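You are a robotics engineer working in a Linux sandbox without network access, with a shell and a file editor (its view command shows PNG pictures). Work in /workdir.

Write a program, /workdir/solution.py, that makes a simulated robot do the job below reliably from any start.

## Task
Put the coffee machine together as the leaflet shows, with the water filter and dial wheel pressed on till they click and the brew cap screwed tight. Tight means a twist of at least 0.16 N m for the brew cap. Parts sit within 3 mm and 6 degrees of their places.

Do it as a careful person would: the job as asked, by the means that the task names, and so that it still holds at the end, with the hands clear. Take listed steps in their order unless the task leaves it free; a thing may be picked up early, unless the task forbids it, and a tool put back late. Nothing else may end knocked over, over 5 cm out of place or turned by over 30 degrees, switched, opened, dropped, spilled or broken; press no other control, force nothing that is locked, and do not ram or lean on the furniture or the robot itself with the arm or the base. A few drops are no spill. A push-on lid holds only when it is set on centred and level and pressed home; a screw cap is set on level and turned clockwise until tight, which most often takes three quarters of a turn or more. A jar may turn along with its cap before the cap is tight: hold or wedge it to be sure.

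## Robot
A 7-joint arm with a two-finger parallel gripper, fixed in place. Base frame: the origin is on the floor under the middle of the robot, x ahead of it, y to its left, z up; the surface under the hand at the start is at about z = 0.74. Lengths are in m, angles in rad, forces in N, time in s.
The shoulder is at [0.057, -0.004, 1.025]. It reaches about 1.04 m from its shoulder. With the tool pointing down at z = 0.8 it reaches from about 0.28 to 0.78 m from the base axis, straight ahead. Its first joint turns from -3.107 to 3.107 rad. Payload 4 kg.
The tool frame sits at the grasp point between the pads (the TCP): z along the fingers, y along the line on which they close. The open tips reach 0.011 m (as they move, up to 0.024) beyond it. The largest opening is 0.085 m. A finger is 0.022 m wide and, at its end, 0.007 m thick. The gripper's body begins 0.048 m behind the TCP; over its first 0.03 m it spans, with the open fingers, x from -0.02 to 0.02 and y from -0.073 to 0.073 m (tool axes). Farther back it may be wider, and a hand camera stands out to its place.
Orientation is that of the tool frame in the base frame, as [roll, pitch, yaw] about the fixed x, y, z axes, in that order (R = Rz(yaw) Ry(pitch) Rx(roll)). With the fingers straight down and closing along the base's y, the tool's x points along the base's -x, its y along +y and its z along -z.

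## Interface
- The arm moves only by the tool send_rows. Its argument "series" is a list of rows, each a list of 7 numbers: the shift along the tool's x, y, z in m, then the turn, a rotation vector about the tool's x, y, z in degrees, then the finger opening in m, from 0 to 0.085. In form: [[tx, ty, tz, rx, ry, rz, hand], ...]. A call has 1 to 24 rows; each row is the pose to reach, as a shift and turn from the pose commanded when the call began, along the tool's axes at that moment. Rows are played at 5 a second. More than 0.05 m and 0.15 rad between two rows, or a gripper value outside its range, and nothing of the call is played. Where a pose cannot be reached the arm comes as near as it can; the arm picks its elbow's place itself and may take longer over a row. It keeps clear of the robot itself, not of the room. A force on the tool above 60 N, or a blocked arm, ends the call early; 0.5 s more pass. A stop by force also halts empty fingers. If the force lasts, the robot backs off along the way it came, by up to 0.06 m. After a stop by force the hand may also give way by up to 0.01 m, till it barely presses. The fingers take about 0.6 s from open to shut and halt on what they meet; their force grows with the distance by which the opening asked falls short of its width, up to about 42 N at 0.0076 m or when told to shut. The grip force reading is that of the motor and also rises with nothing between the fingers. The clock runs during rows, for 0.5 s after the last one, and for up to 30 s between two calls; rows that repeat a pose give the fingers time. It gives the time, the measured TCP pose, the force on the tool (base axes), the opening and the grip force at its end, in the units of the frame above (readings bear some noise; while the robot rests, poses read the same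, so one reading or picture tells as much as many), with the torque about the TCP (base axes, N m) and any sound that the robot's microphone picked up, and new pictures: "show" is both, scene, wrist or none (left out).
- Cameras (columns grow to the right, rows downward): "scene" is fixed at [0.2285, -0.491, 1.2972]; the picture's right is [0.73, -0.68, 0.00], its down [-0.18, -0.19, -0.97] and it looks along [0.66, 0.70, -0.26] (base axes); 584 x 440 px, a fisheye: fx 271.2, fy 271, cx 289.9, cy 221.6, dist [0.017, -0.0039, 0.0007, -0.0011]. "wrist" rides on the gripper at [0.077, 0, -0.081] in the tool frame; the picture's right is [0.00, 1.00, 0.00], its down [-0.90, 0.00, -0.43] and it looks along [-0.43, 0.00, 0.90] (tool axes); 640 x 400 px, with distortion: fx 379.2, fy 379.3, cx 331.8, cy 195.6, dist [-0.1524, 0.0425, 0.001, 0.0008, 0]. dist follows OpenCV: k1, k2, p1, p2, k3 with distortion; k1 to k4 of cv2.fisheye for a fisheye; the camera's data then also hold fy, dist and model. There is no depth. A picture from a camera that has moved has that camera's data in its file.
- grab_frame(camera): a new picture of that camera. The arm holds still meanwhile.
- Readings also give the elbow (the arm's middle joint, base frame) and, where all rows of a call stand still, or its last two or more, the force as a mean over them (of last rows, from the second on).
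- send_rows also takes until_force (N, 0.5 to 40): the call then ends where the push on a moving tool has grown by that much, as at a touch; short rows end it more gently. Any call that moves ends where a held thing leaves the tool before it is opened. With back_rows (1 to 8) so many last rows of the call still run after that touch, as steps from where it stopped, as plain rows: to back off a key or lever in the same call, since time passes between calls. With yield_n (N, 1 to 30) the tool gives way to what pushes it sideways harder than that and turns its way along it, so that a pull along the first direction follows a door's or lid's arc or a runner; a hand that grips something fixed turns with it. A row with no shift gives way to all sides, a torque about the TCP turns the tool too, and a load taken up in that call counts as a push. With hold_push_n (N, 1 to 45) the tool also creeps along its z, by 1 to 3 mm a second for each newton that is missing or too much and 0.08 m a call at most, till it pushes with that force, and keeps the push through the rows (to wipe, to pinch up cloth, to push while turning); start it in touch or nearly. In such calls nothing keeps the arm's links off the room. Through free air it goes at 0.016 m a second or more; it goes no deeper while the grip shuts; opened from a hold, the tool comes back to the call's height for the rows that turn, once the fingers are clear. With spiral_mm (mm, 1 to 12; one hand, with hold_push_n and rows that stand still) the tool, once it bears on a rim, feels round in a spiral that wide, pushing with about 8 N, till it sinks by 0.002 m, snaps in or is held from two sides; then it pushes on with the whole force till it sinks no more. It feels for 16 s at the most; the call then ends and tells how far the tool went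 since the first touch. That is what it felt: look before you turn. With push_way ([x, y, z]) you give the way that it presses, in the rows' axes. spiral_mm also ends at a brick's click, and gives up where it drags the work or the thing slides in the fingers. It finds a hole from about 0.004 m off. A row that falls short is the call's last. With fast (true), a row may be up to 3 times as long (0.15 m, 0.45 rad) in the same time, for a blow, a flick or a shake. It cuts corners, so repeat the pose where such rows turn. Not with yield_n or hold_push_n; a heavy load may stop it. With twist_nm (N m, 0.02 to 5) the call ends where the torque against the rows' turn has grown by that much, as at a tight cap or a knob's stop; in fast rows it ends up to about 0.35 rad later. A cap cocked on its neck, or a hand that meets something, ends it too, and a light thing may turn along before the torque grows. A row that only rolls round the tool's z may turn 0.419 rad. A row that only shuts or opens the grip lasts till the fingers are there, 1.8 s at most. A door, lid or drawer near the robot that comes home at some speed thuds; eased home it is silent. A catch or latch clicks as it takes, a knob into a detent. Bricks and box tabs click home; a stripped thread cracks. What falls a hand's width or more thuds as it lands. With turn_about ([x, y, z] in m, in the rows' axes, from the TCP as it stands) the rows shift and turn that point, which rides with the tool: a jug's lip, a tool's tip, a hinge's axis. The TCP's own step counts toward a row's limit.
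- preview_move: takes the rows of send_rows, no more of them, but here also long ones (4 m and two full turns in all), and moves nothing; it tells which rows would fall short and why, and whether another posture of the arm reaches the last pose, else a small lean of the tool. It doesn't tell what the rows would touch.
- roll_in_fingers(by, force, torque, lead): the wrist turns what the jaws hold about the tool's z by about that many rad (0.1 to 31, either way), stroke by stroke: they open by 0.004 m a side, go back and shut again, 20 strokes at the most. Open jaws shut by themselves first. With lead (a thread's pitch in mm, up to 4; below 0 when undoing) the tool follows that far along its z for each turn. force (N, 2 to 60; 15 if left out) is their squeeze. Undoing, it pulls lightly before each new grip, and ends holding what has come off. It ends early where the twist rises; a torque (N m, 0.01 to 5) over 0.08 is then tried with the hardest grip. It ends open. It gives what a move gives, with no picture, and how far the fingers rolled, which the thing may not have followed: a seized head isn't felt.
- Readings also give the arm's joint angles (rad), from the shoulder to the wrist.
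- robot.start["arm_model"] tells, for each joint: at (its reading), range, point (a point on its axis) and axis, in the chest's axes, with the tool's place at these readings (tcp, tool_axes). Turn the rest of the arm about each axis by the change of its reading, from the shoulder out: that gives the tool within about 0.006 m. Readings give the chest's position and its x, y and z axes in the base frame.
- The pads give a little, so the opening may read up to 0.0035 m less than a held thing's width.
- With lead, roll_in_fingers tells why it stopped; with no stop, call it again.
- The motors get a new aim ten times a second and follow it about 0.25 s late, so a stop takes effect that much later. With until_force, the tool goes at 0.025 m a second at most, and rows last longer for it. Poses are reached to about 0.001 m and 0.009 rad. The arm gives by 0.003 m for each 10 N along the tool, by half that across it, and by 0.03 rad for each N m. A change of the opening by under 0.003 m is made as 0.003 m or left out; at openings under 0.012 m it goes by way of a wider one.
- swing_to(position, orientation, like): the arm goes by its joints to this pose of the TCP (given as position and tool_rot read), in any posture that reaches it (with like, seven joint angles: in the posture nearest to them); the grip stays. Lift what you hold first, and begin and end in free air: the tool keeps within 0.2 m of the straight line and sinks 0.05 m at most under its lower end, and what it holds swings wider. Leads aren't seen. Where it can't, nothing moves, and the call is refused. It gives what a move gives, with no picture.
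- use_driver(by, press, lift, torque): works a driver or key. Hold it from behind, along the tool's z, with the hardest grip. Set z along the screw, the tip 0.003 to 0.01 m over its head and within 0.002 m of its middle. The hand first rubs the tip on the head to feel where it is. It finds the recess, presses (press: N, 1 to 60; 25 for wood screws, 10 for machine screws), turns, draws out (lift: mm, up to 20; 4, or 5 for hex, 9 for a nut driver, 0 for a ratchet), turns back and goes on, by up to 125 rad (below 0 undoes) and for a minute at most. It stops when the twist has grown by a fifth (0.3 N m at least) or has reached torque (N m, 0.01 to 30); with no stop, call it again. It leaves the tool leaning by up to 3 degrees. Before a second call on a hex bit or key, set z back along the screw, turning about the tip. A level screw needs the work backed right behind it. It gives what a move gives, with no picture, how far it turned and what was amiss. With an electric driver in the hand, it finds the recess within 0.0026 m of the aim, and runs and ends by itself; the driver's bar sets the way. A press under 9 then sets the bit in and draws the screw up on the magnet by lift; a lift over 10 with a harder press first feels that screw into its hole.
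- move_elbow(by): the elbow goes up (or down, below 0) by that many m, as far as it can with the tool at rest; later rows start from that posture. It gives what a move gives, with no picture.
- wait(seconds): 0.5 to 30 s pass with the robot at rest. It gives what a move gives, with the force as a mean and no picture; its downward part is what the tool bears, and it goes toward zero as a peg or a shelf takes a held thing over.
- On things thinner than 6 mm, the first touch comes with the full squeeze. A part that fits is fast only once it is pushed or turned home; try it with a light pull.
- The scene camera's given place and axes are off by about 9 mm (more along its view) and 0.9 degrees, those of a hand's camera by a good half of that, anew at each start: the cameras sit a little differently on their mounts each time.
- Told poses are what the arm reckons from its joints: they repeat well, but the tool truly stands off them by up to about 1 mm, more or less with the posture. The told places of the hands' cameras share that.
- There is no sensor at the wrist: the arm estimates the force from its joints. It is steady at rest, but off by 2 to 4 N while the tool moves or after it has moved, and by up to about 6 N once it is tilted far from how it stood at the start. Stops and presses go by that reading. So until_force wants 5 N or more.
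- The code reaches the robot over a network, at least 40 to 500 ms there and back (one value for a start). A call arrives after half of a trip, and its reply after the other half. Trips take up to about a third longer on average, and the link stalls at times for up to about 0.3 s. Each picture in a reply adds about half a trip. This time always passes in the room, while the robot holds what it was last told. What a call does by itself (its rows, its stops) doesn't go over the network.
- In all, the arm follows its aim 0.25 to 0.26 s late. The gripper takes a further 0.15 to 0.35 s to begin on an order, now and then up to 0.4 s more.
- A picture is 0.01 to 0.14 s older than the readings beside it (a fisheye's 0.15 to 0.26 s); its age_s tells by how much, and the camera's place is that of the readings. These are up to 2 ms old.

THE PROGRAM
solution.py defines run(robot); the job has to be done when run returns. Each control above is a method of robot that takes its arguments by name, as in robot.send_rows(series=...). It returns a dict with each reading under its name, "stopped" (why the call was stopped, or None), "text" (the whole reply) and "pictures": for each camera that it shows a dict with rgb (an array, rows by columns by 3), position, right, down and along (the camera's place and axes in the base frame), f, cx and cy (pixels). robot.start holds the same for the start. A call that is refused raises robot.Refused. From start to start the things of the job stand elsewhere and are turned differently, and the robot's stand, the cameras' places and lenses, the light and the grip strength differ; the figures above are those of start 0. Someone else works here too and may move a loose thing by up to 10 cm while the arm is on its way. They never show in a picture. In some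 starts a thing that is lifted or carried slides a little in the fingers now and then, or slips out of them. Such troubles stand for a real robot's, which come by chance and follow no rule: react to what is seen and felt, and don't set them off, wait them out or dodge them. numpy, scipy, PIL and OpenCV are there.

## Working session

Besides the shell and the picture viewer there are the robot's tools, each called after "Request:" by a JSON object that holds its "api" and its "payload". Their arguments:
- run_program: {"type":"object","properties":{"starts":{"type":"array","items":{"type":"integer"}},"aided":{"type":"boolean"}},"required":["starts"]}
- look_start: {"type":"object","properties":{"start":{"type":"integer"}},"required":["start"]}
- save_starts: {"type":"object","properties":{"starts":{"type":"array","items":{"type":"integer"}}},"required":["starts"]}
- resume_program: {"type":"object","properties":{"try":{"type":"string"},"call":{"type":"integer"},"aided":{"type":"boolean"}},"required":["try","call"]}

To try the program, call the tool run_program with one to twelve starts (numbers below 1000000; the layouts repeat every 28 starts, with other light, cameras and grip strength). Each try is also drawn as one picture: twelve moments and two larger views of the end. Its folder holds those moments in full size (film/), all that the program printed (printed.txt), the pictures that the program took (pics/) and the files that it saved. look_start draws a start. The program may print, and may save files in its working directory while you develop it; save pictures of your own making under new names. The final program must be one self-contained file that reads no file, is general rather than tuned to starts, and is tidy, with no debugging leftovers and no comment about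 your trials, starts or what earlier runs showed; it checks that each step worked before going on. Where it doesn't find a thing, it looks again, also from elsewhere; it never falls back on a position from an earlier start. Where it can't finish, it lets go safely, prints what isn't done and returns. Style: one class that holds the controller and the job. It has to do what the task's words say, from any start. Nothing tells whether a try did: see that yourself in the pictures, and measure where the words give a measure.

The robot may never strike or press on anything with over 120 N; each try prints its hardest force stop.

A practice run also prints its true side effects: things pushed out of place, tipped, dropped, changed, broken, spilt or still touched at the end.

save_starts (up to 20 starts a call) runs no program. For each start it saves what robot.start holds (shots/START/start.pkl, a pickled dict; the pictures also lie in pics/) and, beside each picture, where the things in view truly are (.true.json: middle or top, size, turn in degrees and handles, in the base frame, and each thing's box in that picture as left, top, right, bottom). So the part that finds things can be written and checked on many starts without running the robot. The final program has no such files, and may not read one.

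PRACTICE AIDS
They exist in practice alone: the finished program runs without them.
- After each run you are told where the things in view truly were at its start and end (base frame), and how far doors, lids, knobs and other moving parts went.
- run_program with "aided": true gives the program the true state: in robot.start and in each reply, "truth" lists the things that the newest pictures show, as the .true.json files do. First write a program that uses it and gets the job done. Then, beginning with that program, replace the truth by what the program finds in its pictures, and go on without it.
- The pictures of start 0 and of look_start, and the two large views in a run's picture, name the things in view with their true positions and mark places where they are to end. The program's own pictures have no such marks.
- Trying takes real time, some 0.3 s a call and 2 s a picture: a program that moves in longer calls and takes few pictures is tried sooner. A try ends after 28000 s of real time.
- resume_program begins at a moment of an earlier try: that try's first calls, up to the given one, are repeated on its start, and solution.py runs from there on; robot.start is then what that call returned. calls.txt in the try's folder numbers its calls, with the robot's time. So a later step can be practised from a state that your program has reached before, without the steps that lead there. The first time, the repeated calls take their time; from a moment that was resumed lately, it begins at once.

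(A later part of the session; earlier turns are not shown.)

```bash
cd /workdir; cat src/60_handle.py; cat wrap.py
```

```text
    # ------------------------------------------------------------ handling

    def pick(self, part, plan):
        grasp, pose, tool = plan.grasp, self.places[part.name], plan.source.pose @ plan.grasp.pose
        self.set_fingers(grasp.wide)
        self.go(self.backed(tool), [tool])
        found = self.refit(part.shape, pose, [self.picture()], 1.2 * MM * ON_TABLE, self.cover(part))
        if found.edge < 0.25 or found.edge < 0.5 and found.score < 0.1:
            self.misses.append(pose)
            raise Trouble("it is no longer where it was")
        self.places[part.name], tool = found.pose, found.pose @ inverse(pose) @ tool
        self.move(self.backed(tool, 0.04))
        if self.follow(line(self.tool, tool, 0.005), until_force=9):  # the joints' friction may pass for a touch
            self.move(tool, step=0.005, until_force=8)
        self.settle(tool)
        tool = self.tool
        self.set_fingers(0)
        if not max(grasp.width - 5 * MM, 0.2 * grasp.width) < self.width < grasp.width + 3 * MM:
            self.misses.append(pose)
            self.lost = pose
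            self.let_go(grasp.wide)
            raise Trouble("the fingers missed it")
        pose = inverse(grasp.pose)
        pose[[0, 2], 3] = (inverse(tool) @ found.pose)[[0, 2], 3]
        if part.finish == "screw" and self.is_in_seat(part, found.pose):
            self.take(self.robot.roll_in_fingers(by=-14, force=18, torque=3 * TIGHT, lead=-4))
            self.set_fingers(0)
            tool = self.tool
        self.held, self.lost = Bag(part=part, width=self.width, pose=pose, taken=pose), None
        self.held.seen = self.see_load(self.picture(), pose, SLIDE * (0.3, 1, 0.2)).pose
        if self.follow(line(self.tool, shifted(tool, UP * 0.03), 0.005), until_force=15):
            self.move(tool, step=0.005)
            self.let_go(grasp.wide)
            self.lost, self.fast = found.pose, part.finish == "click" and self.is_in_seat(part, found.pose)
            raise Trouble("it is caught on something")
        self.fast, self.misses = False, []

    def shove(self, part):
        """Push a part that no grasp reaches to where one may."""
        self.lost = self.places[part.name]
        self.misses.append(self.lost)
        plan = self.plan_shove(part)
        above, start, end = plan.tools
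        self.set_fingers(0)
        self.go(above, [start, end])
        self.move(start, step=0.005, until_force=12)
        self.follow(line(self.tool, end, 0.005), until_force=10)
        self.lost = self.places[part.name] = plan.pose
        back = between(self.tool, start, 0.2)
        self.move(back, self.backed(back, 0.07), step=0.01)

    def let_go(self, opening=None):
        """Open the fingers and draw them back."""
        if self.held:
            self.places[self.held.part.name] = self.tool @ self.held.pose
        self.held = None
        self.set_fingers(opening or min(OPEN, self.width + 0.009))
        self.move(self.backed(self.tool), step=0.01)

    def tools_for(self, pose, way):
        """Where the tool has to be for its load to pass along this way to the pose."""
        return [shifted(pose, offset) @ inverse(self.held.pose) for offset in way]

    def advance(self, goal, way, force):
        """Push on toward the goal and a little beyond. Returns how far short of it the tool ends."""
        self.follow(line(self.tool, shifted(goal, way * MM), 0.002), until_force=force)
        return (goal - self.tool)[:3, 3] @ way

    def press(self, way, force, **more):
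        """Bear along this way with that force for a moment, then take the strain out of the arm."""
        self.follow([self.tool] * 7, hold_push_n=force, push_way=(way @ self.tool[:3, :3]).tolist(), **more)
        self.follow([shifted(self.tool, -way * GIVE * (force - 3))])

    def set_aside(self, target):
        """Stand the load on the table."""
        part, tools = self.held.part, self.tools_for(target.pose, target.way)
        self.go(tools[0], tools[1:])
        self.has_slid(self.picture())
        tools = self.tools_for(target.pose, target.way)
        self.settle(tools[0])
        self.advance(shifted(tools[-1], -UP * 3 * MM), -UP, 6)
        self.let_go()
        self.places[part.name] = target.pose

    def put_down(self):
        """Set the load on the table in the way that the hand manages best."""
        part = self.held.part
        grasp = Bag(pose=inverse(self.held.pose), width=round(self.width, 3), wide=min(OPEN, round(self.width + 0.01, 3)))
        spot = self.free_spot(part)
        targets = [(self.stage(part, [grasp], rest, spot).rate(0), rest.flips) for rest in part.rests]
        target = min(targets, key=lambda pair: pair[0].cost + 3 * pair[1])[0]
        if target.cost == np.inf:
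            raise Trouble("there is no room to put it down")
        self.set_aside(target)

    def enter(self, part, tools, way):
        """Lead the load into its seat, feeling for the opening if need be. Returns whether it went in."""
        allowed = {"click": 4, "screw": 10, "push": 10}.get(part.finish, 2.2) * MM
        if self.follow(line(self.tool, tools[1], 0.005) + (line(tools[1], tools[2], 0.005) if len(tools) > 3 else []), until_force=9):
            return False
        self.settle(tools[-2])
        if self.advance(tools[-1], way, 10) > allowed:
            self.press(way, 9, spiral_mm=4)
            self.advance(shifted(self.tool, way * ((tools[-1] - self.tool)[:3, 3] @ way)), way, 10)
        return -3 * MM < (tools[-1] - self.tool)[:3, 3] @ way < allowed and not self.has_slid(self.picture())

    def insert(self, part, target):
        """Bring the held part to its seat, fasten it there and let go. Returns the seat as it was seen."""
        way, tools = unit(target.way[-1] - target.way[-2]), self.tools_for(target.pose, target.way)
        self.go(tools[0], tools[1:])
        for _ in range(2):
            view = self.picture()
            if self.has_slid(view):
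                raise Trouble("it has slid in the fingers")
            seat = self.see_machine(view) @ target.pose
            tools = self.tools_for(seat, target.way)
            if self.enter(part, tools, way):
                break
            inside = (self.tool - tools[-2])[:3, 3] @ way
            self.move(*([shifted(self.tool, -way * inside)] if inside > 0 else []), tools[1], tools[0], step=0.005)
        else:
            self.lost = seat  # it may be the wrong way up
            raise Trouble("it would not go in")
        if part.finish == "screw":
            self.screw()
        if part.finish == "click":
            self.click_home(26)
        self.let_go()
        return seat

    def click_home(self, most):
        """Press ever harder until it clicks."""
        for force in range(18, most + 1, 4):
            if not self.fast:
                self.press(-UP, force)

    def press_top(self, part, seat):
        """Press a part home with shut fingers on its top. Returns whether it clicked."""
        tool = frame(rotation=self.tool[:3, :3])
        touch = shifted(tool, seat[:3, 3] + UP * 2 * part.middle[2] - tool[:3, 2] * fingertip(0))
        self.move(shifted(touch, UP * 0.03))
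        self.set_fingers(0)
        self.move(shifted(touch, UP * 0.014))
        self.advance(touch, -UP, 8)
        self.click_home(38)
        self.move(shifted(touch, UP * 0.04))
        return self.fast

    def push_home(self, part, seat):
        """Push the bin on with shut fingers on its handle. Returns whether it stops at its seat's depth."""
        tool, way = frame(rotation=self.tool[:3, :3]), seat[:3, 1]
        tip = tool[:3, 2] * fingertip(0)
        touch = shifted(tool, apply(seat, np.array([0, -43.6, 31]) * MM) - tip - way * 0.011 * abs(tool[2, 2]))
        ready = shifted(touch, -way * (0.018 + (seat - self.places[part.name])[:3, 3] @ way))
        self.move(self.backed(ready))
        self.set_fingers(0)
        self.move(ready)
        self.follow(line(self.tool, shifted(touch, -way * 0.006), 0.004), until_force=12)
        for force in (8, 10, 12):
            stopped = self.follow(line(self.tool, shifted(touch, way * 0.011), 0.001), until_force=force)
            short = (touch - self.tool)[:3, 3] @ way
            if short < 1.5 * MM:
                break
        self.places[part.name] = shifted(seat, -way * max(short, 0))
        back = shifted(self.tool, -way * 0.015)
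        self.move(back, self.backed(back), step=0.01)
        return stopped and short < 2.5 * MM or self.check(part)

    def screw(self):
        """Turn the cap on until even a fresh grip no longer moves it with TIGHT."""
        self.places[self.held.part.name] = self.tool @ self.held.pose
        self.held = None
        for _ in range(4):
            reply = self.robot.roll_in_fingers(by=14, force=18, torque=TIGHT, lead=4)
            self.take(reply)
            self.opening = self.width
            self.fast = "twist" in str(reply["stopped"]) and abs(reply["fingers rolled"]) < 0.3
            if self.fast:
                break

    def check(self, part):
        """Whether the part is seen at its seat, from above or else also from the side."""
        self.open_hand()
        seat, views = self.machine @ part.seat, []
        middle, front = apply(seat, part.middle), np.arctan2(-seat[1, 1], -seat[0, 1])
        for heading in (None, front, front + np.pi / 2):
            views.append(self.picture() if heading is None else self.look(middle, heading, 50 * DEG, 0.27, either_side=True))
            views[-1].from_base = views[-1].from_base @ self.see_machine(views[-1])
            found = self.refit(part.shape, seat, views, 2.5 * MM * ANYHOW, self.cover(part))
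            off = inverse(seat) @ found.pose
            turn = norm(rotation_of(off)[:3 if part.turns else 2])
            shift = norm(apply(off, part.middle) - part.middle)
            if found.edge > 0.3 and shift < (1.4 + 0.4 * len(views)) * MM and turn < (1.5 + len(views)) * DEG:
                return True
        return False

    def finish(self, part, seat):
        """Do what a part in its seat still needs. Returns whether it is then as it should be."""
        if part.finish == "push":
            return self.push_home(part, seat)
        if part.finish == "click":
            return self.fast or self.press_top(part, seat)
        return (self.fast or not part.finish) and self.check(part)

    def return_to_seat(self, part, plan):
        """Bring the empty hand to where this plan would have left it. Returns the seat as it is seen from there."""
        tool = shifted(plan.target.pose, plan.target.way[-1]) @ plan.grasp.pose
        self.set_fingers(plan.grasp.wide)
        self.go(self.backed(tool), [tool])
        return self.see_machine(self.picture()) @ self.machine @ part.seat

    def fit_part(self, part):
        """Take a part to its seat. After any trouble, get the hand free and begin with that part again."""
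        self.fast, self.lost, self.misses, plan = False, None, [], None
        for _ in range(14):
            try:
                if self.machine_doubtful:
                    self.remeasure_machine()
                if self.held:
                    self.put_down()
                self.open_hand()
                if len(self.misses) > 14 or not self.locate(part):
                    print(f"{part.name}: it is nowhere to be had")
                    return False
                fell_in = plan and plan.direct and self.is_in_seat(part, self.places[part.name])
                if fell_in and self.finish(part, self.return_to_seat(part, plan)):
                    return True
                plan = self.plan(part)
                if not plan:
                    self.shove(part)
                    continue
                self.pick(part, plan)
                if not plan.direct:
                    self.set_aside(plan.target)
                elif self.finish(part, self.insert(part, plan.target)):
                    return True
                else:
                    self.lost = self.places[part.name]
                    raise Trouble("it is not home")
            except (Trouble, self.robot.Refused) as trouble:
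                print(f"{part.name}: {trouble}")
                if plan:
                    self.failures[id(plan.grasp)] += 1
        return False

    def stand_clear(self):
        """Set down whatever is in the hand and lift the hand away."""
        for step in (lambda: self.held and self.put_down(), self.open_hand, lambda: self.move(*self.rise(self.tool, self.load_points()))):
            try:
                step()
            except (Trouble, self.robot.Refused) as trouble:
                print(f"While clearing away: {trouble}")

    def build(self):
        try:
            self.find_machine()
            self.survey()
            for part in PARTS:
                if not self.fit_part(part):
                    break
                self.seated.append(part)
        except (Trouble, self.robot.Refused) as trouble:
            print(trouble)
        self.stand_clear()
        missing = [part.name for part in PARTS[len(self.seated):]]
        print(f"Not done: {', '.join(missing)}." if missing else "The coffee machine is put together.")


def run(robot):
    CoffeeMachineBuilder(robot).build()
"""development wrapper: logs, truth errors, state for resume"""
import sys, pickle, time, traceback, os
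import numpy as np
import sol
from sol import *
P={p.name:p for p in PARTS}
LOG=open('log.txt','w'); REP=open('replies.txt','w')
def f(v,k=1e3,d=1): return '['+' '.join('%.*f'%(d,x*k) for x in np.ravel(v))+']'
def pf(M): return f(M[:3,3])+f(rotation_of(M),1/DEG)
class Proxy:
    def __init__(s,robot,n=0):
        s.robot=robot; s.start=robot.start; s.Refused=robot.Refused; s.n=n; s.truth={}; s.fresh=set(); s.t=0; s.pics=[]; s.last=robot.start; s.note(robot.start)
    def note(s,r):
        if r.get('truth'):
            s.fresh={t['name'] for t in r['truth']}
            for t in r['truth']: s.truth[t['name']]=t
        s.t=r.get('t',s.t)
    def __getattr__(s,name):
        def call(**kw):
            s.n+=1
            short={k:(v if k!='series' else '%d rows last %s'%(len(v),np.round(v[-1],4).tolist())) for k,v in kw.items()}
            try: r=getattr(s.robot,name)(**kw)
            except s.Refused as e:
                log('REFUSED',name,str(e)[:200],{k:np.round(v,3).tolist() for k,v in kw.items() if k!='series'}); raise
            s.note(r); s.last=r
            REP.write('#%d %s %s\n%s\n'%(s.n,name,short,r['text'] if name!='grab_frame' else '')); REP.flush()
            extra=[k for k in r if k not in ('stopped','text','t','position','tool_rot','force','mean force','moment','width','grasp_force','joint angles','elbow','truth','pictures','chest position','chest axes','taken','stopped in row') and not k.startswith('joints allow') and not k.startswith('stopped in')]
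            if name!='preview_move' and (r.get('stopped') or extra): log('  >',name,'stopped=%s'%str(r.get('stopped'))[:60],{k:r[k] for k in extra},'F',r.get('force'),'at',r.get('position'))
            return r
        return call
RB=None
def log(*a):
    LOG.write('%4d %5.0f '%(RB.n,RB.t)+' '.join(str(x) for x in a)+'\n'); LOG.flush()
def tpose(t):
    return frame((*t['centre'][:2],TABLE))@spin(t['yaw']*DEG)
class Dev(CoffeeMachineBuilder):
    def terr(s,part,pose):
        t=RB.truth.get(part.name)
        if not t or part.name not in RB.fresh: return '-'
        yaw=np.arctan2(pose[1,0],pose[0,0])/DEG-t['yaw']
        return 'err'+f(apply(pose,part.middle)-t['centre'])+(' yaw%.1f'%((yaw+180/part.turns)%(360/part.turns)-180/part.turns) if part.turns else '')+' tilt%s'%t['tilt']
    def inmachine(s,part):
        t=RB.truth.get(part.name); m=RB.truth.get('coffee machine')
        if not t or part.name not in RB.fresh: return '-'
        return 'TRUE c'+f(apply(inverse(tpose(m)),np.array(t['centre'])),d=0)+' exp'+f(apply(part.seat,part.middle),d=0)+' ft'+f(np.array(t['foot_top_z'])-TABLE,d=0)+' yaw%.0f tilt%s'%((t['yaw']-m['yaw']+180)%360-180,t['tilt'])
    def save(s,tag):
        d={k:v for k,v in vars(s).items() if k not in('robot','seated','held','failures','_found','_fit')}
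        d['seated']=[p.name for p in s.seated]; d['held']=s.held and Bag(**{**vars(s.held),'part':s.held.part.name})
        pickle.dump(d,open('state%d.pkl'%RB.n,'wb')); log('== STATE',tag)
    def picture(s):
        v=super().picture()
        RB.pics.append(dict(n=RB.n,pic=v.picture,width=s.width,truth=RB.last.get('truth'),machine=s.machine,places=dict(s.places),seated=[p.name for p in s.seated],
             held=s.held and (s.held.part.name,s.held.pose.copy()),who=sys._getframe(1).f_code.co_name,camera=Bag(**vars(s.camera))))
        if KEEP: pickle.dump(RB.pics[-1],open('view%d.pkl'%RB.n,'wb'))
        RB.pics.clear()
        return v
    def find_machine(s):
        super().find_machine(); t=RB.truth.get('coffee machine')
        log('machine',pf(s.machine),'err',t and pf(inverse(tpose(t))@s.machine),'mount',pf(inverse(s.camera.told)@s.camera.mount))
    def survey(s):
        super().survey(); log('survey missing',[p.name for p in PARTS if p.name not in s.places])
    def locate(s,part,*a,**k):
        r=super().locate(part,*a,**k); log('located',part.name,*((f(s.places[part.name][:3,3],d=0),'up%.0f'%(np.arccos(np.clip(s.places[part.name][2,2],-1,1))/DEG),s.terr(part,s.places[part.name]),s._insp) if r else ('NOT FOUND',RB.truth.get(part.name)))); return r
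    def plan(s,part,*a,**k):
        t0=time.process_time(); pl=super().plan(part,*a,**k)
        if not pl: log('plan NONE'); return pl
        g=pl.grasp; z=g.pose[:3,2]
        log('plan w%.0f lean%.0f at%s g%.1f s%.1f t%.1f%s %.0fs'%(g.width*1e3,np.degrees(np.arctan2(-g.pose[2,0],-z[2])),f(apply(g.pose,UP*fingertip(g.width)),d=0),g.cost,pl.source.cost,pl.target.cost,'' if pl.direct else ' STAGE',time.process_time()-t0))
        return pl
    def plan_shove(s,part):
        r=super().plan_shove(part); log('SHOVE from',f(r.tools[1][:3,3],d=0),'to',f(r.tools[2][:3,3],d=0),'tilt%.0f cost%.1f'%(np.arccos(-r.tools[1][2,2])/DEG,r.cost)); return r
    def pick(s,part,plan):
        super().pick(part,plan); log('picked width %.1f force %s'%(s.width*1e3,RB.last.get('grasp_force')))
    def see_load(s,*a):
        r=super().see_load(*a); s._loads=[*getattr(s,'_loads',[])[-1:],r]; return r
    def has_slid(s,view):
        before=s.held.seen; r=super().has_slid(view); p=s.held.part; a,b=s._loads; d=b.pose@inverse(before)
        log('  load','SLID' if r else 'same',f((apply(b.pose,p.middle)-apply(before,p.middle))[[0,2]]),'t%.1f e%.2f>%.2f'%(rotation_of(d)[1]/DEG,a.edge,b.edge),s.terr(p,s.tool@s.held.pose)); return r
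    def refit(s,*a):
        s._fit=super().refit(*a); return s._fit
    def see_machine(s,view):
        m=super().see_machine(view); log('  machine seen',pf(inverse(s.machine)@m@s.machine),'e%.2f n%d'%(s._fit.edge,s._fit.count),'DOUBT' if s.machine_doubtful else ''); return m
    def remeasure_machine(s):
        old=s.machine; super().remeasure_machine(); log('REMEASURED',pf(inverse(old)@s.machine))
    def fit_flat(s,*a):
        s._found=super().fit_flat(*a); return s._found
    def seek(s,part,*a):
        t0=time.process_time(); r=s._found=super().seek(part,*a); t=RB.truth.get(part.name,{})
        log('  SEEK',r and f(r.middle,d=0)+' up%.0f e%.2f c%.2f r%.2f'%(np.arccos(np.clip(r.pose[2,2],-1,1))/DEG,r.edge,r.colour,r.rank),'true',f(t.get('centre',0),d=0),t.get('tilt'),'' if part.name in RB.fresh else 'OLD','%.0fs'%(time.process_time()-t0)); return r
    def inspect(s,part,pose,least):
        r=super().inspect(part,pose,least); s._insp=s._found and 'e%.2f c%.2f'%(s._found.edge,s._found.colour)
        if not r: log('  inspect failed',part.name,s._insp)
        return r
    def return_to_seat(s,*a):
        log('  INSEAT'); return super().return_to_seat(*a)
    def can_follow(s,poses):
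        r=super().can_follow(poses)
        if not r: log('  NOROAD',RB.last.get('text','')[:150])
        return r
    def advance(s,goal,way,force,*a,**k):
        r=super().advance(goal,way,force,*a,**k); log('  advance short %.1f'%(r*1e3),'off',f((s.tool-goal)[:3,3]),'F',f(s.force,1)); return r
    def press(s,way,force,**k):
        a=s.tool; r=super().press(way,force,**k); log('  press',force,k,'moved',f((s.tool-a)[:3,3]),'F',f(s.force,1),'fast',s.fast); return r
    def let_go(s,*a,**k):
        if s.held and s.machine is not None: log('  letgo at',pf(inverse(s.machine@s.held.part.seat)@s.tool@s.held.pose)[:40],'F',f(s.force,1))
        return super().let_go(*a,**k)
    def check(s,part,*a,**k):
        n=RB.n; r=super().check(part,*a,**k); g=s._fit; off=inverse(s.machine@part.seat)@g.pose
        log('  check',part.name,f(apply(off,part.middle)-part.middle),f(rotation_of(off),1/DEG),'e%.2f c%.2f n%d calls%d'%(g.edge,g.colour,g.count,RB.n-n),r,s.inmachine(part)); return r
    def fit_part(s,part,*a,**k):
        s.save(part.name); r=super().fit_part(part,*a,**k); log('DONE' if r else 'FAILED',part.name,s.inmachine(part)); return r
class Dropper(Dev):
    """lets each part fall once, at a random moment"""
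    def insert(s,part,target):
        if part.name not in s.dropped:
            s.dropped.add(part.name); tools=s.tools_for(target.pose,target.way); u=s.dice.random(); load=s.load_points()
            if u<s.mix[0]:
                s.go(tools[0],tools[1:]); seat=s.see_machine(s.picture())@target.pose; tools=s.tools_for(seat,target.way)
                w=[tools[0]]
                for t in tools[1:-1]: w+=line(w[-1],t,.005)
                poses=w[:1+s.dice.integers(len(w))]; how='seat'
            else:
                sw=strain(s.arm,np.array(tools)).argmin(); road=s.low_road(tools[0],postures(s.arm,tools[0])[sw],np.concatenate([hand_points(round(s.width,3)),load]))
                if not s.can_follow(road): s.dropped.discard(part.name); return super().insert(part,target)
                w=[s.tool]
                for t in road: w+=line(w[-1],t,.02)
                poses=w[:2+s.dice.integers(len(w)-1)]; how='road'
            if len(poses)>1: s.follow(poses[1:])
            s.places.pop(part.name); s.lost=s.tool@s.held.pose; s.held=None
            log('DROP',how,part.name,'at',f(apply(inverse(s.machine),apply(s.lost,part.middle)),d=0),'seat',f(apply(part.seat,part.middle),d=0))
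            s.set_fingers(min(OPEN,s.width+.008)); s.set_fingers(min(OPEN,s.width+.008))
            raise Trouble('dropped on purpose')
        return super().insert(part,target)
    def fit_part(s,part):
        super().fit_part(part); return True
def dropper(robot,mix=(.35,),state=None):
    B=begin(robot,Dropper,state); B.dropped=set(); B.mix=mix; B.dice=np.random.default_rng(int(os.getcwd().split('start')[-1].split('_')[0])); return B
KEEP=True
_init=Trouble.__init__
def _tinit(self,*a): _init(self,*a); log('!! TROUBLE',*a,'in',sys._getframe(1).f_code.co_name,'<',sys._getframe(2).f_code.co_name,'<',sys._getframe(3).f_code.co_name)
Trouble.__init__=_tinit
def begin(robot,cls=None,state=None):
    global RB
    cls=cls or Dev
    if state is None:
        RB=Proxy(robot); return cls(RB)
    RB=Proxy(robot,int(state.split('state')[-1][:-4])); B=cls.__new__(cls); d=pickle.load(open(state,'rb')); vars(B).update(d); B.robot=RB
    B.failures=Counter(); B.seated=[P[n] for n in B.seated]
    if B.held: B.held.part=P[B.held.part]
    return B
```

```bash
cd /workdir; cp -r src src_v5; cat ed.py; grep -n '.\{121,\}' src/*.py | cut -c1-220
```

```text
class F:
    def __init__(s,name): s.p='/workdir/src/'+name if name[0].isdigit() else name; s.s=open(s.p).read()
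    def rep(s,a,b):
        assert s.s.count(a)==1,(s.s.count(a),a); s.s=s.s.replace(a,b); return s
    def swap(s,a,b,new):
        i=s.s.index(a); j=s.s.index(b,i); s.s=s.s[:i]+new+s.s[j:]; return s
    def __enter__(s): return s
    def __exit__(s,e,*a):
        if not e: open(s.p,'w').write(s.s)
src/10_models.py:45:            chosen = piece.faces[dice.choice(len(area), int(area.sum() / (5 * spacing * MM) ** 2) + 25, p=area / area.sum())]
src/10_models.py:49:               faces=np.concatenate([piece.faces[:0 if piece.colour in (None, "clear") else None] for piece in lofts]), spots=spots,
src/10_models.py:93:              for x, y, side in product(np.linspace(-half, half, int(2 * half / gap) + 2), (inner, (inner + outer) / 2, outer), (-1, 1))]
src/10_models.py:102:PADS = model([loft(None, [(0.05, 17.15, 2.6), (0, 17.15, 2.6)], at=(11, side * 46.9, -10.3), turn=(0, np.pi / 2, 0), ends=(False, False))
src/10_models.py:114:    loft(None, [(0.2, 29.8, 24.6), (0.1, 29.8, 24.6)], at=(-52.4, -24.1, 51.1), turn=(np.pi / 2, 0, 0), ends=(False, False)),
src/20_parts.py:10:    for flips, turn in ((0, (0, 0, 0)), (1, (0, 90, 0)), (1, (90, 0, 0)), (1, (0, -90, 0)), (1, (-90, 0, 0)), (2, (180, 0, 0))):
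src/20_parts.py:14:        if not flips or size[2] < 2.1 * size[:2].min() and (flips == 2 or len(rests) <= (1, 4, 2)[turns] and (turns or not turn[0])):
src/20_parts.py:24:        if not (side and turns != 1) and min(distance(solid, np.eye(4), apply(pose, hand_points(wide))).min() for solid in shape.solids) > MM:
src/20_parts.py:26:    return Bag(name=name, shape=shape, seat=frame(np.array(seat) * MM), way=np.array(way) * MM, turns=turns, finish=finish,
src/20_parts.py:35:LEANS = np.array([0, 180, *(sign * lean for lean in (5, 10, 20, 30, 45, 60, 90, 120, 135, 150) for sign in (1, -1))]) * DEG
src/20_parts.py:38:         [loft("grey", [(0, 28.1, 37.9, 5), (44.4, 28.1, 37.9, 5), (44.4, 25.2, 35, 1), (3, 25.2, 35, 1)], at=(0, 5.6, 0), wall=3),
src/20_parts.py:41:         grips=[((0, -25, 30), "x", 56.2, 0), ((0, 5, 26), "x", 56.2, 0.3), ((0, 42, 36), "y", 3, 1.5), ((0, -30.8, 41), "y", 3, 3)]),
src/20_parts.py:43:         [loft("black", [(0, 29.1, 40.1, 4), (31.4, 29.1, 40.1, 4), (31.4, 26.2, 37.2, 1), (3, 26.2, 37.2, 1)], wall=3)],
src/20_parts.py:49:         + [loft(None, [(14.9, 19, 1.4), (14.8, 19, 1.4)], at=(0, 8 * k - 28, 0), ends=(False, False)) for k in range(8)],
src/20_parts.py:51:         grips=[((0, y, 6.5), "x", 57.8, abs(y) / 25) for y in (-24, -16, -8, 0, 8, 16, 24)] + [((0, 0, 6.5), "y", 79.8, 1.5)]),
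src/20_parts.py:57:         [loft("clear", [(0, 42.6, 29, 3.6), (114.8, 42.6, 29, 3.6), (114.8, 40, 26.4, 1), (114, 40, 26.4, 1)], ends=(False, False), wall=3)]
src/20_parts.py:63:         seat=(59, 72, 11), way=down(127, 14, 0), turns=0, finish="click", grips=[((0, 0, 90), "x", 13.8, 0), ((0, 0, 36), "x", 36, 0)]),
src/20_parts.py:65:         [loft("black", [(6.3, 42.6, 29.1, 4.3), (10, 42.6, 29.1, 4.3)]), loft("black", [(0, 39.6, 26.1, 1), (6.3, 39.6, 26.1, 1)]),
src/20_parts.py:71:         seat=(-52.4, 70.1, 110.5), way=down(50, 35, 0), turns=0, grips=[((0, 0, 38), "x", 44, 0), ((0, 0, 26), "x", 44, 0)]),
src/30_vision.py:41:    bent = np.stack([x * gain + 2 * p1 * x * y + p2 * (r + 2 * x * x), y * gain + p1 * (r + 2 * y * y) + 2 * p2 * x * y], -1)
src/30_vision.py:68:    return frame(picture["position"], Rotation.from_matrix(np.column_stack([picture[name] for name in ("right", "down", "along")])).as_matrix())
src/30_vision.py:131:    profile = sum(sample(view.tone, across + normals[:, None, ::-1] * (aside, -aside)) for aside in np.linspace(-2.2, 2.2, 5)) / 5
src/30_vision.py:134:    clear = ((here > before) & (here >= after)) * here ** 2 / (here ** 2 + view.faint ** 2) * sample(view.free, across[:, 2:-2])
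src/30_vision.py:155:            score, count = score + field.reshape(len(shifts), -1) @ np.float32(doubled(t.normals[some]).ravel()), count + field.shape[1]
src/30_vision.py:173:                slope = [project(view, apply(pose_in(view, now @ units + 0.01 * unit_step), points)) - pixels for unit_step in units]
src/30_vision.py:175:                traces.append(Bag(view=view, pixels=pixels, normals=normals, slope=slope, across=(normals[..., None] * slope).sum(1)))
src/50_job.py:13:SEARCHES = [Bag(slant=slant, radius=radius, least=least) for slant, radius, least in (  # a faint find counts only at last
src/50_job.py:63:        if self.held and ("left the tool" in str(reply["stopped"]) or self.width < max(self.held.width - 6 * MM, 0.4 * self.held.width)):
src/50_job.py:122:                corners = apply(pose @ solid.pose, solid.half * list(product((-1, 1), repeat=3))) - self.ground.cells[0, 0]
src/50_job.py:128:        needs = [(self.on_ground(tops, apply(pose, points)) - points @ pose[2, :3]).max() + TABLE + 0.025 for pose in poses]
src/50_job.py:132:        return [within_reach(self.arm, shifted(pose, UP * (z - pose[2, 3]))) for pose, z in zip(poses, heights)] + [goal]
src/50_job.py:209:        bare = sum(sample((likeness(view.colour, "table") - 0.4) * view.free, warp(view, cells)) for view in views) > 0.1
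src/50_job.py:236:            cost = abs(turn) / 60 + less / (12 if either_side else 25) + (25 if either_side else 8) * norm(tool - wanted) / span
src/50_job.py:247:                cost += 3 * (self.clearance([np.eye(4)], np.linspace(eye, target + 0.06 * unit(eye - target), 25)) < 0.01)
src/50_job.py:292:            x = fit(MACHINE_HULL, views, lambda view, x: inverse(view.tool @ nudged(mount, x[6:], pivot)) @ nudged(machine, x, machine[:3, 3]),
src/50_job.py:295:            camera.mount = shifted(mount, fit(PADS, whole, lambda _, x: inverse(shifted(mount, x)), np.full(3, 1.5 * MM), no_cover))
src/50_job.py:362:        return norm(np.cross(shift, back)) < 6 * MM * slack and abs(shift @ back) < most * slack and turn < 12 * DEG * slack ** 1.5
src/50_job.py:398:        fits += [found for found in leaning if self.could_lean(part, found.pose, 4.5 * MM) or self.is_in_seat(part, found.pose, 2.5)]
src/50_job.py:418:        """Measure a part near this pose from close by, and note it. Returns whether its edges show at least that well."""
src/50_job.py:486:        if norm(apply(offset, apply(self.machine, MACHINE.skin)) - apply(self.machine, MACHINE.skin), axis=1).max() > 4 * MM:
src/50_job.py:508:        paths = np.stack([shifted(ends, offset - way[-1]) for offset in way] + [self.backed(ends, 0.025), self.backed(ends)], 1)
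src/50_job.py:522:                gap = min(self.clearance(path, hand_points(grasp.width), part), self.clearance(parting, hand_points(opening), part))
src/50_job.py:524:                    above = self.clearance(self.rise(path[0], load), np.concatenate([hand_points(grasp.width)[::4], load]), part)
src/50_job.py:525:                    cost = bounds[index, k] + 2.5 * np.exp(-gap / 0.004) + 3 * np.exp(-above / 0.004) + 60 * self.hills(path).dip
src/50_job.py:543:        """A site on the table. A part that is laid down there has its top turned no farther from the arm than its foot."""
src/50_job.py:565:        targets = [(0, seat)] + [((2 if flips else 4) + 3 * rest.flips + 5 * (0 < flips == rest.flips), self.stage(part, part.grasps, rest, spot))
src/50_job.py:567:        options = [(extra + cost + target.bounds[index], index, target) for extra, target in targets for index, cost in enumerate(costs)]
src/50_job.py:575:                    best = Bag(cost=cost, grasp=part.grasps[index], source=source.rate(index), target=target.rate(index), direct=target is seat)
src/50_job.py:586:        for angle, heading, lean, side, high in product(range(0, 360, 20), range(0, 360, 90), (0, 20, -20, 40, -40), (0, 1), (0, 1)):
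src/50_job.py:594:                cost = strain(self.arm, np.array(tools)).min() + abs(lean) / 40 + 2 * side + high + 30 * norm(goal - spot)
src/60_handle.py:88:        grasp = Bag(pose=inverse(self.held.pose), width=round(self.width, 3), wide=min(OPEN, round(self.width + 0.01, 3)))
src/60_handle.py:99:        if self.follow(line(self.tool, tools[1], 0.005) + (line(tools[1], tools[2], 0.005) if len(tools) > 3 else []), until_force=9):
src/60_handle.py:187:            views.append(self.picture() if heading is None else self.look(middle, heading, 50 * DEG, 0.27, either_side=True))
src/60_handle.py:248:        for step in (lambda: self.held and self.put_down(), self.open_hand, lambda: self.move(*self.rise(self.tool, self.load_points()))):
```

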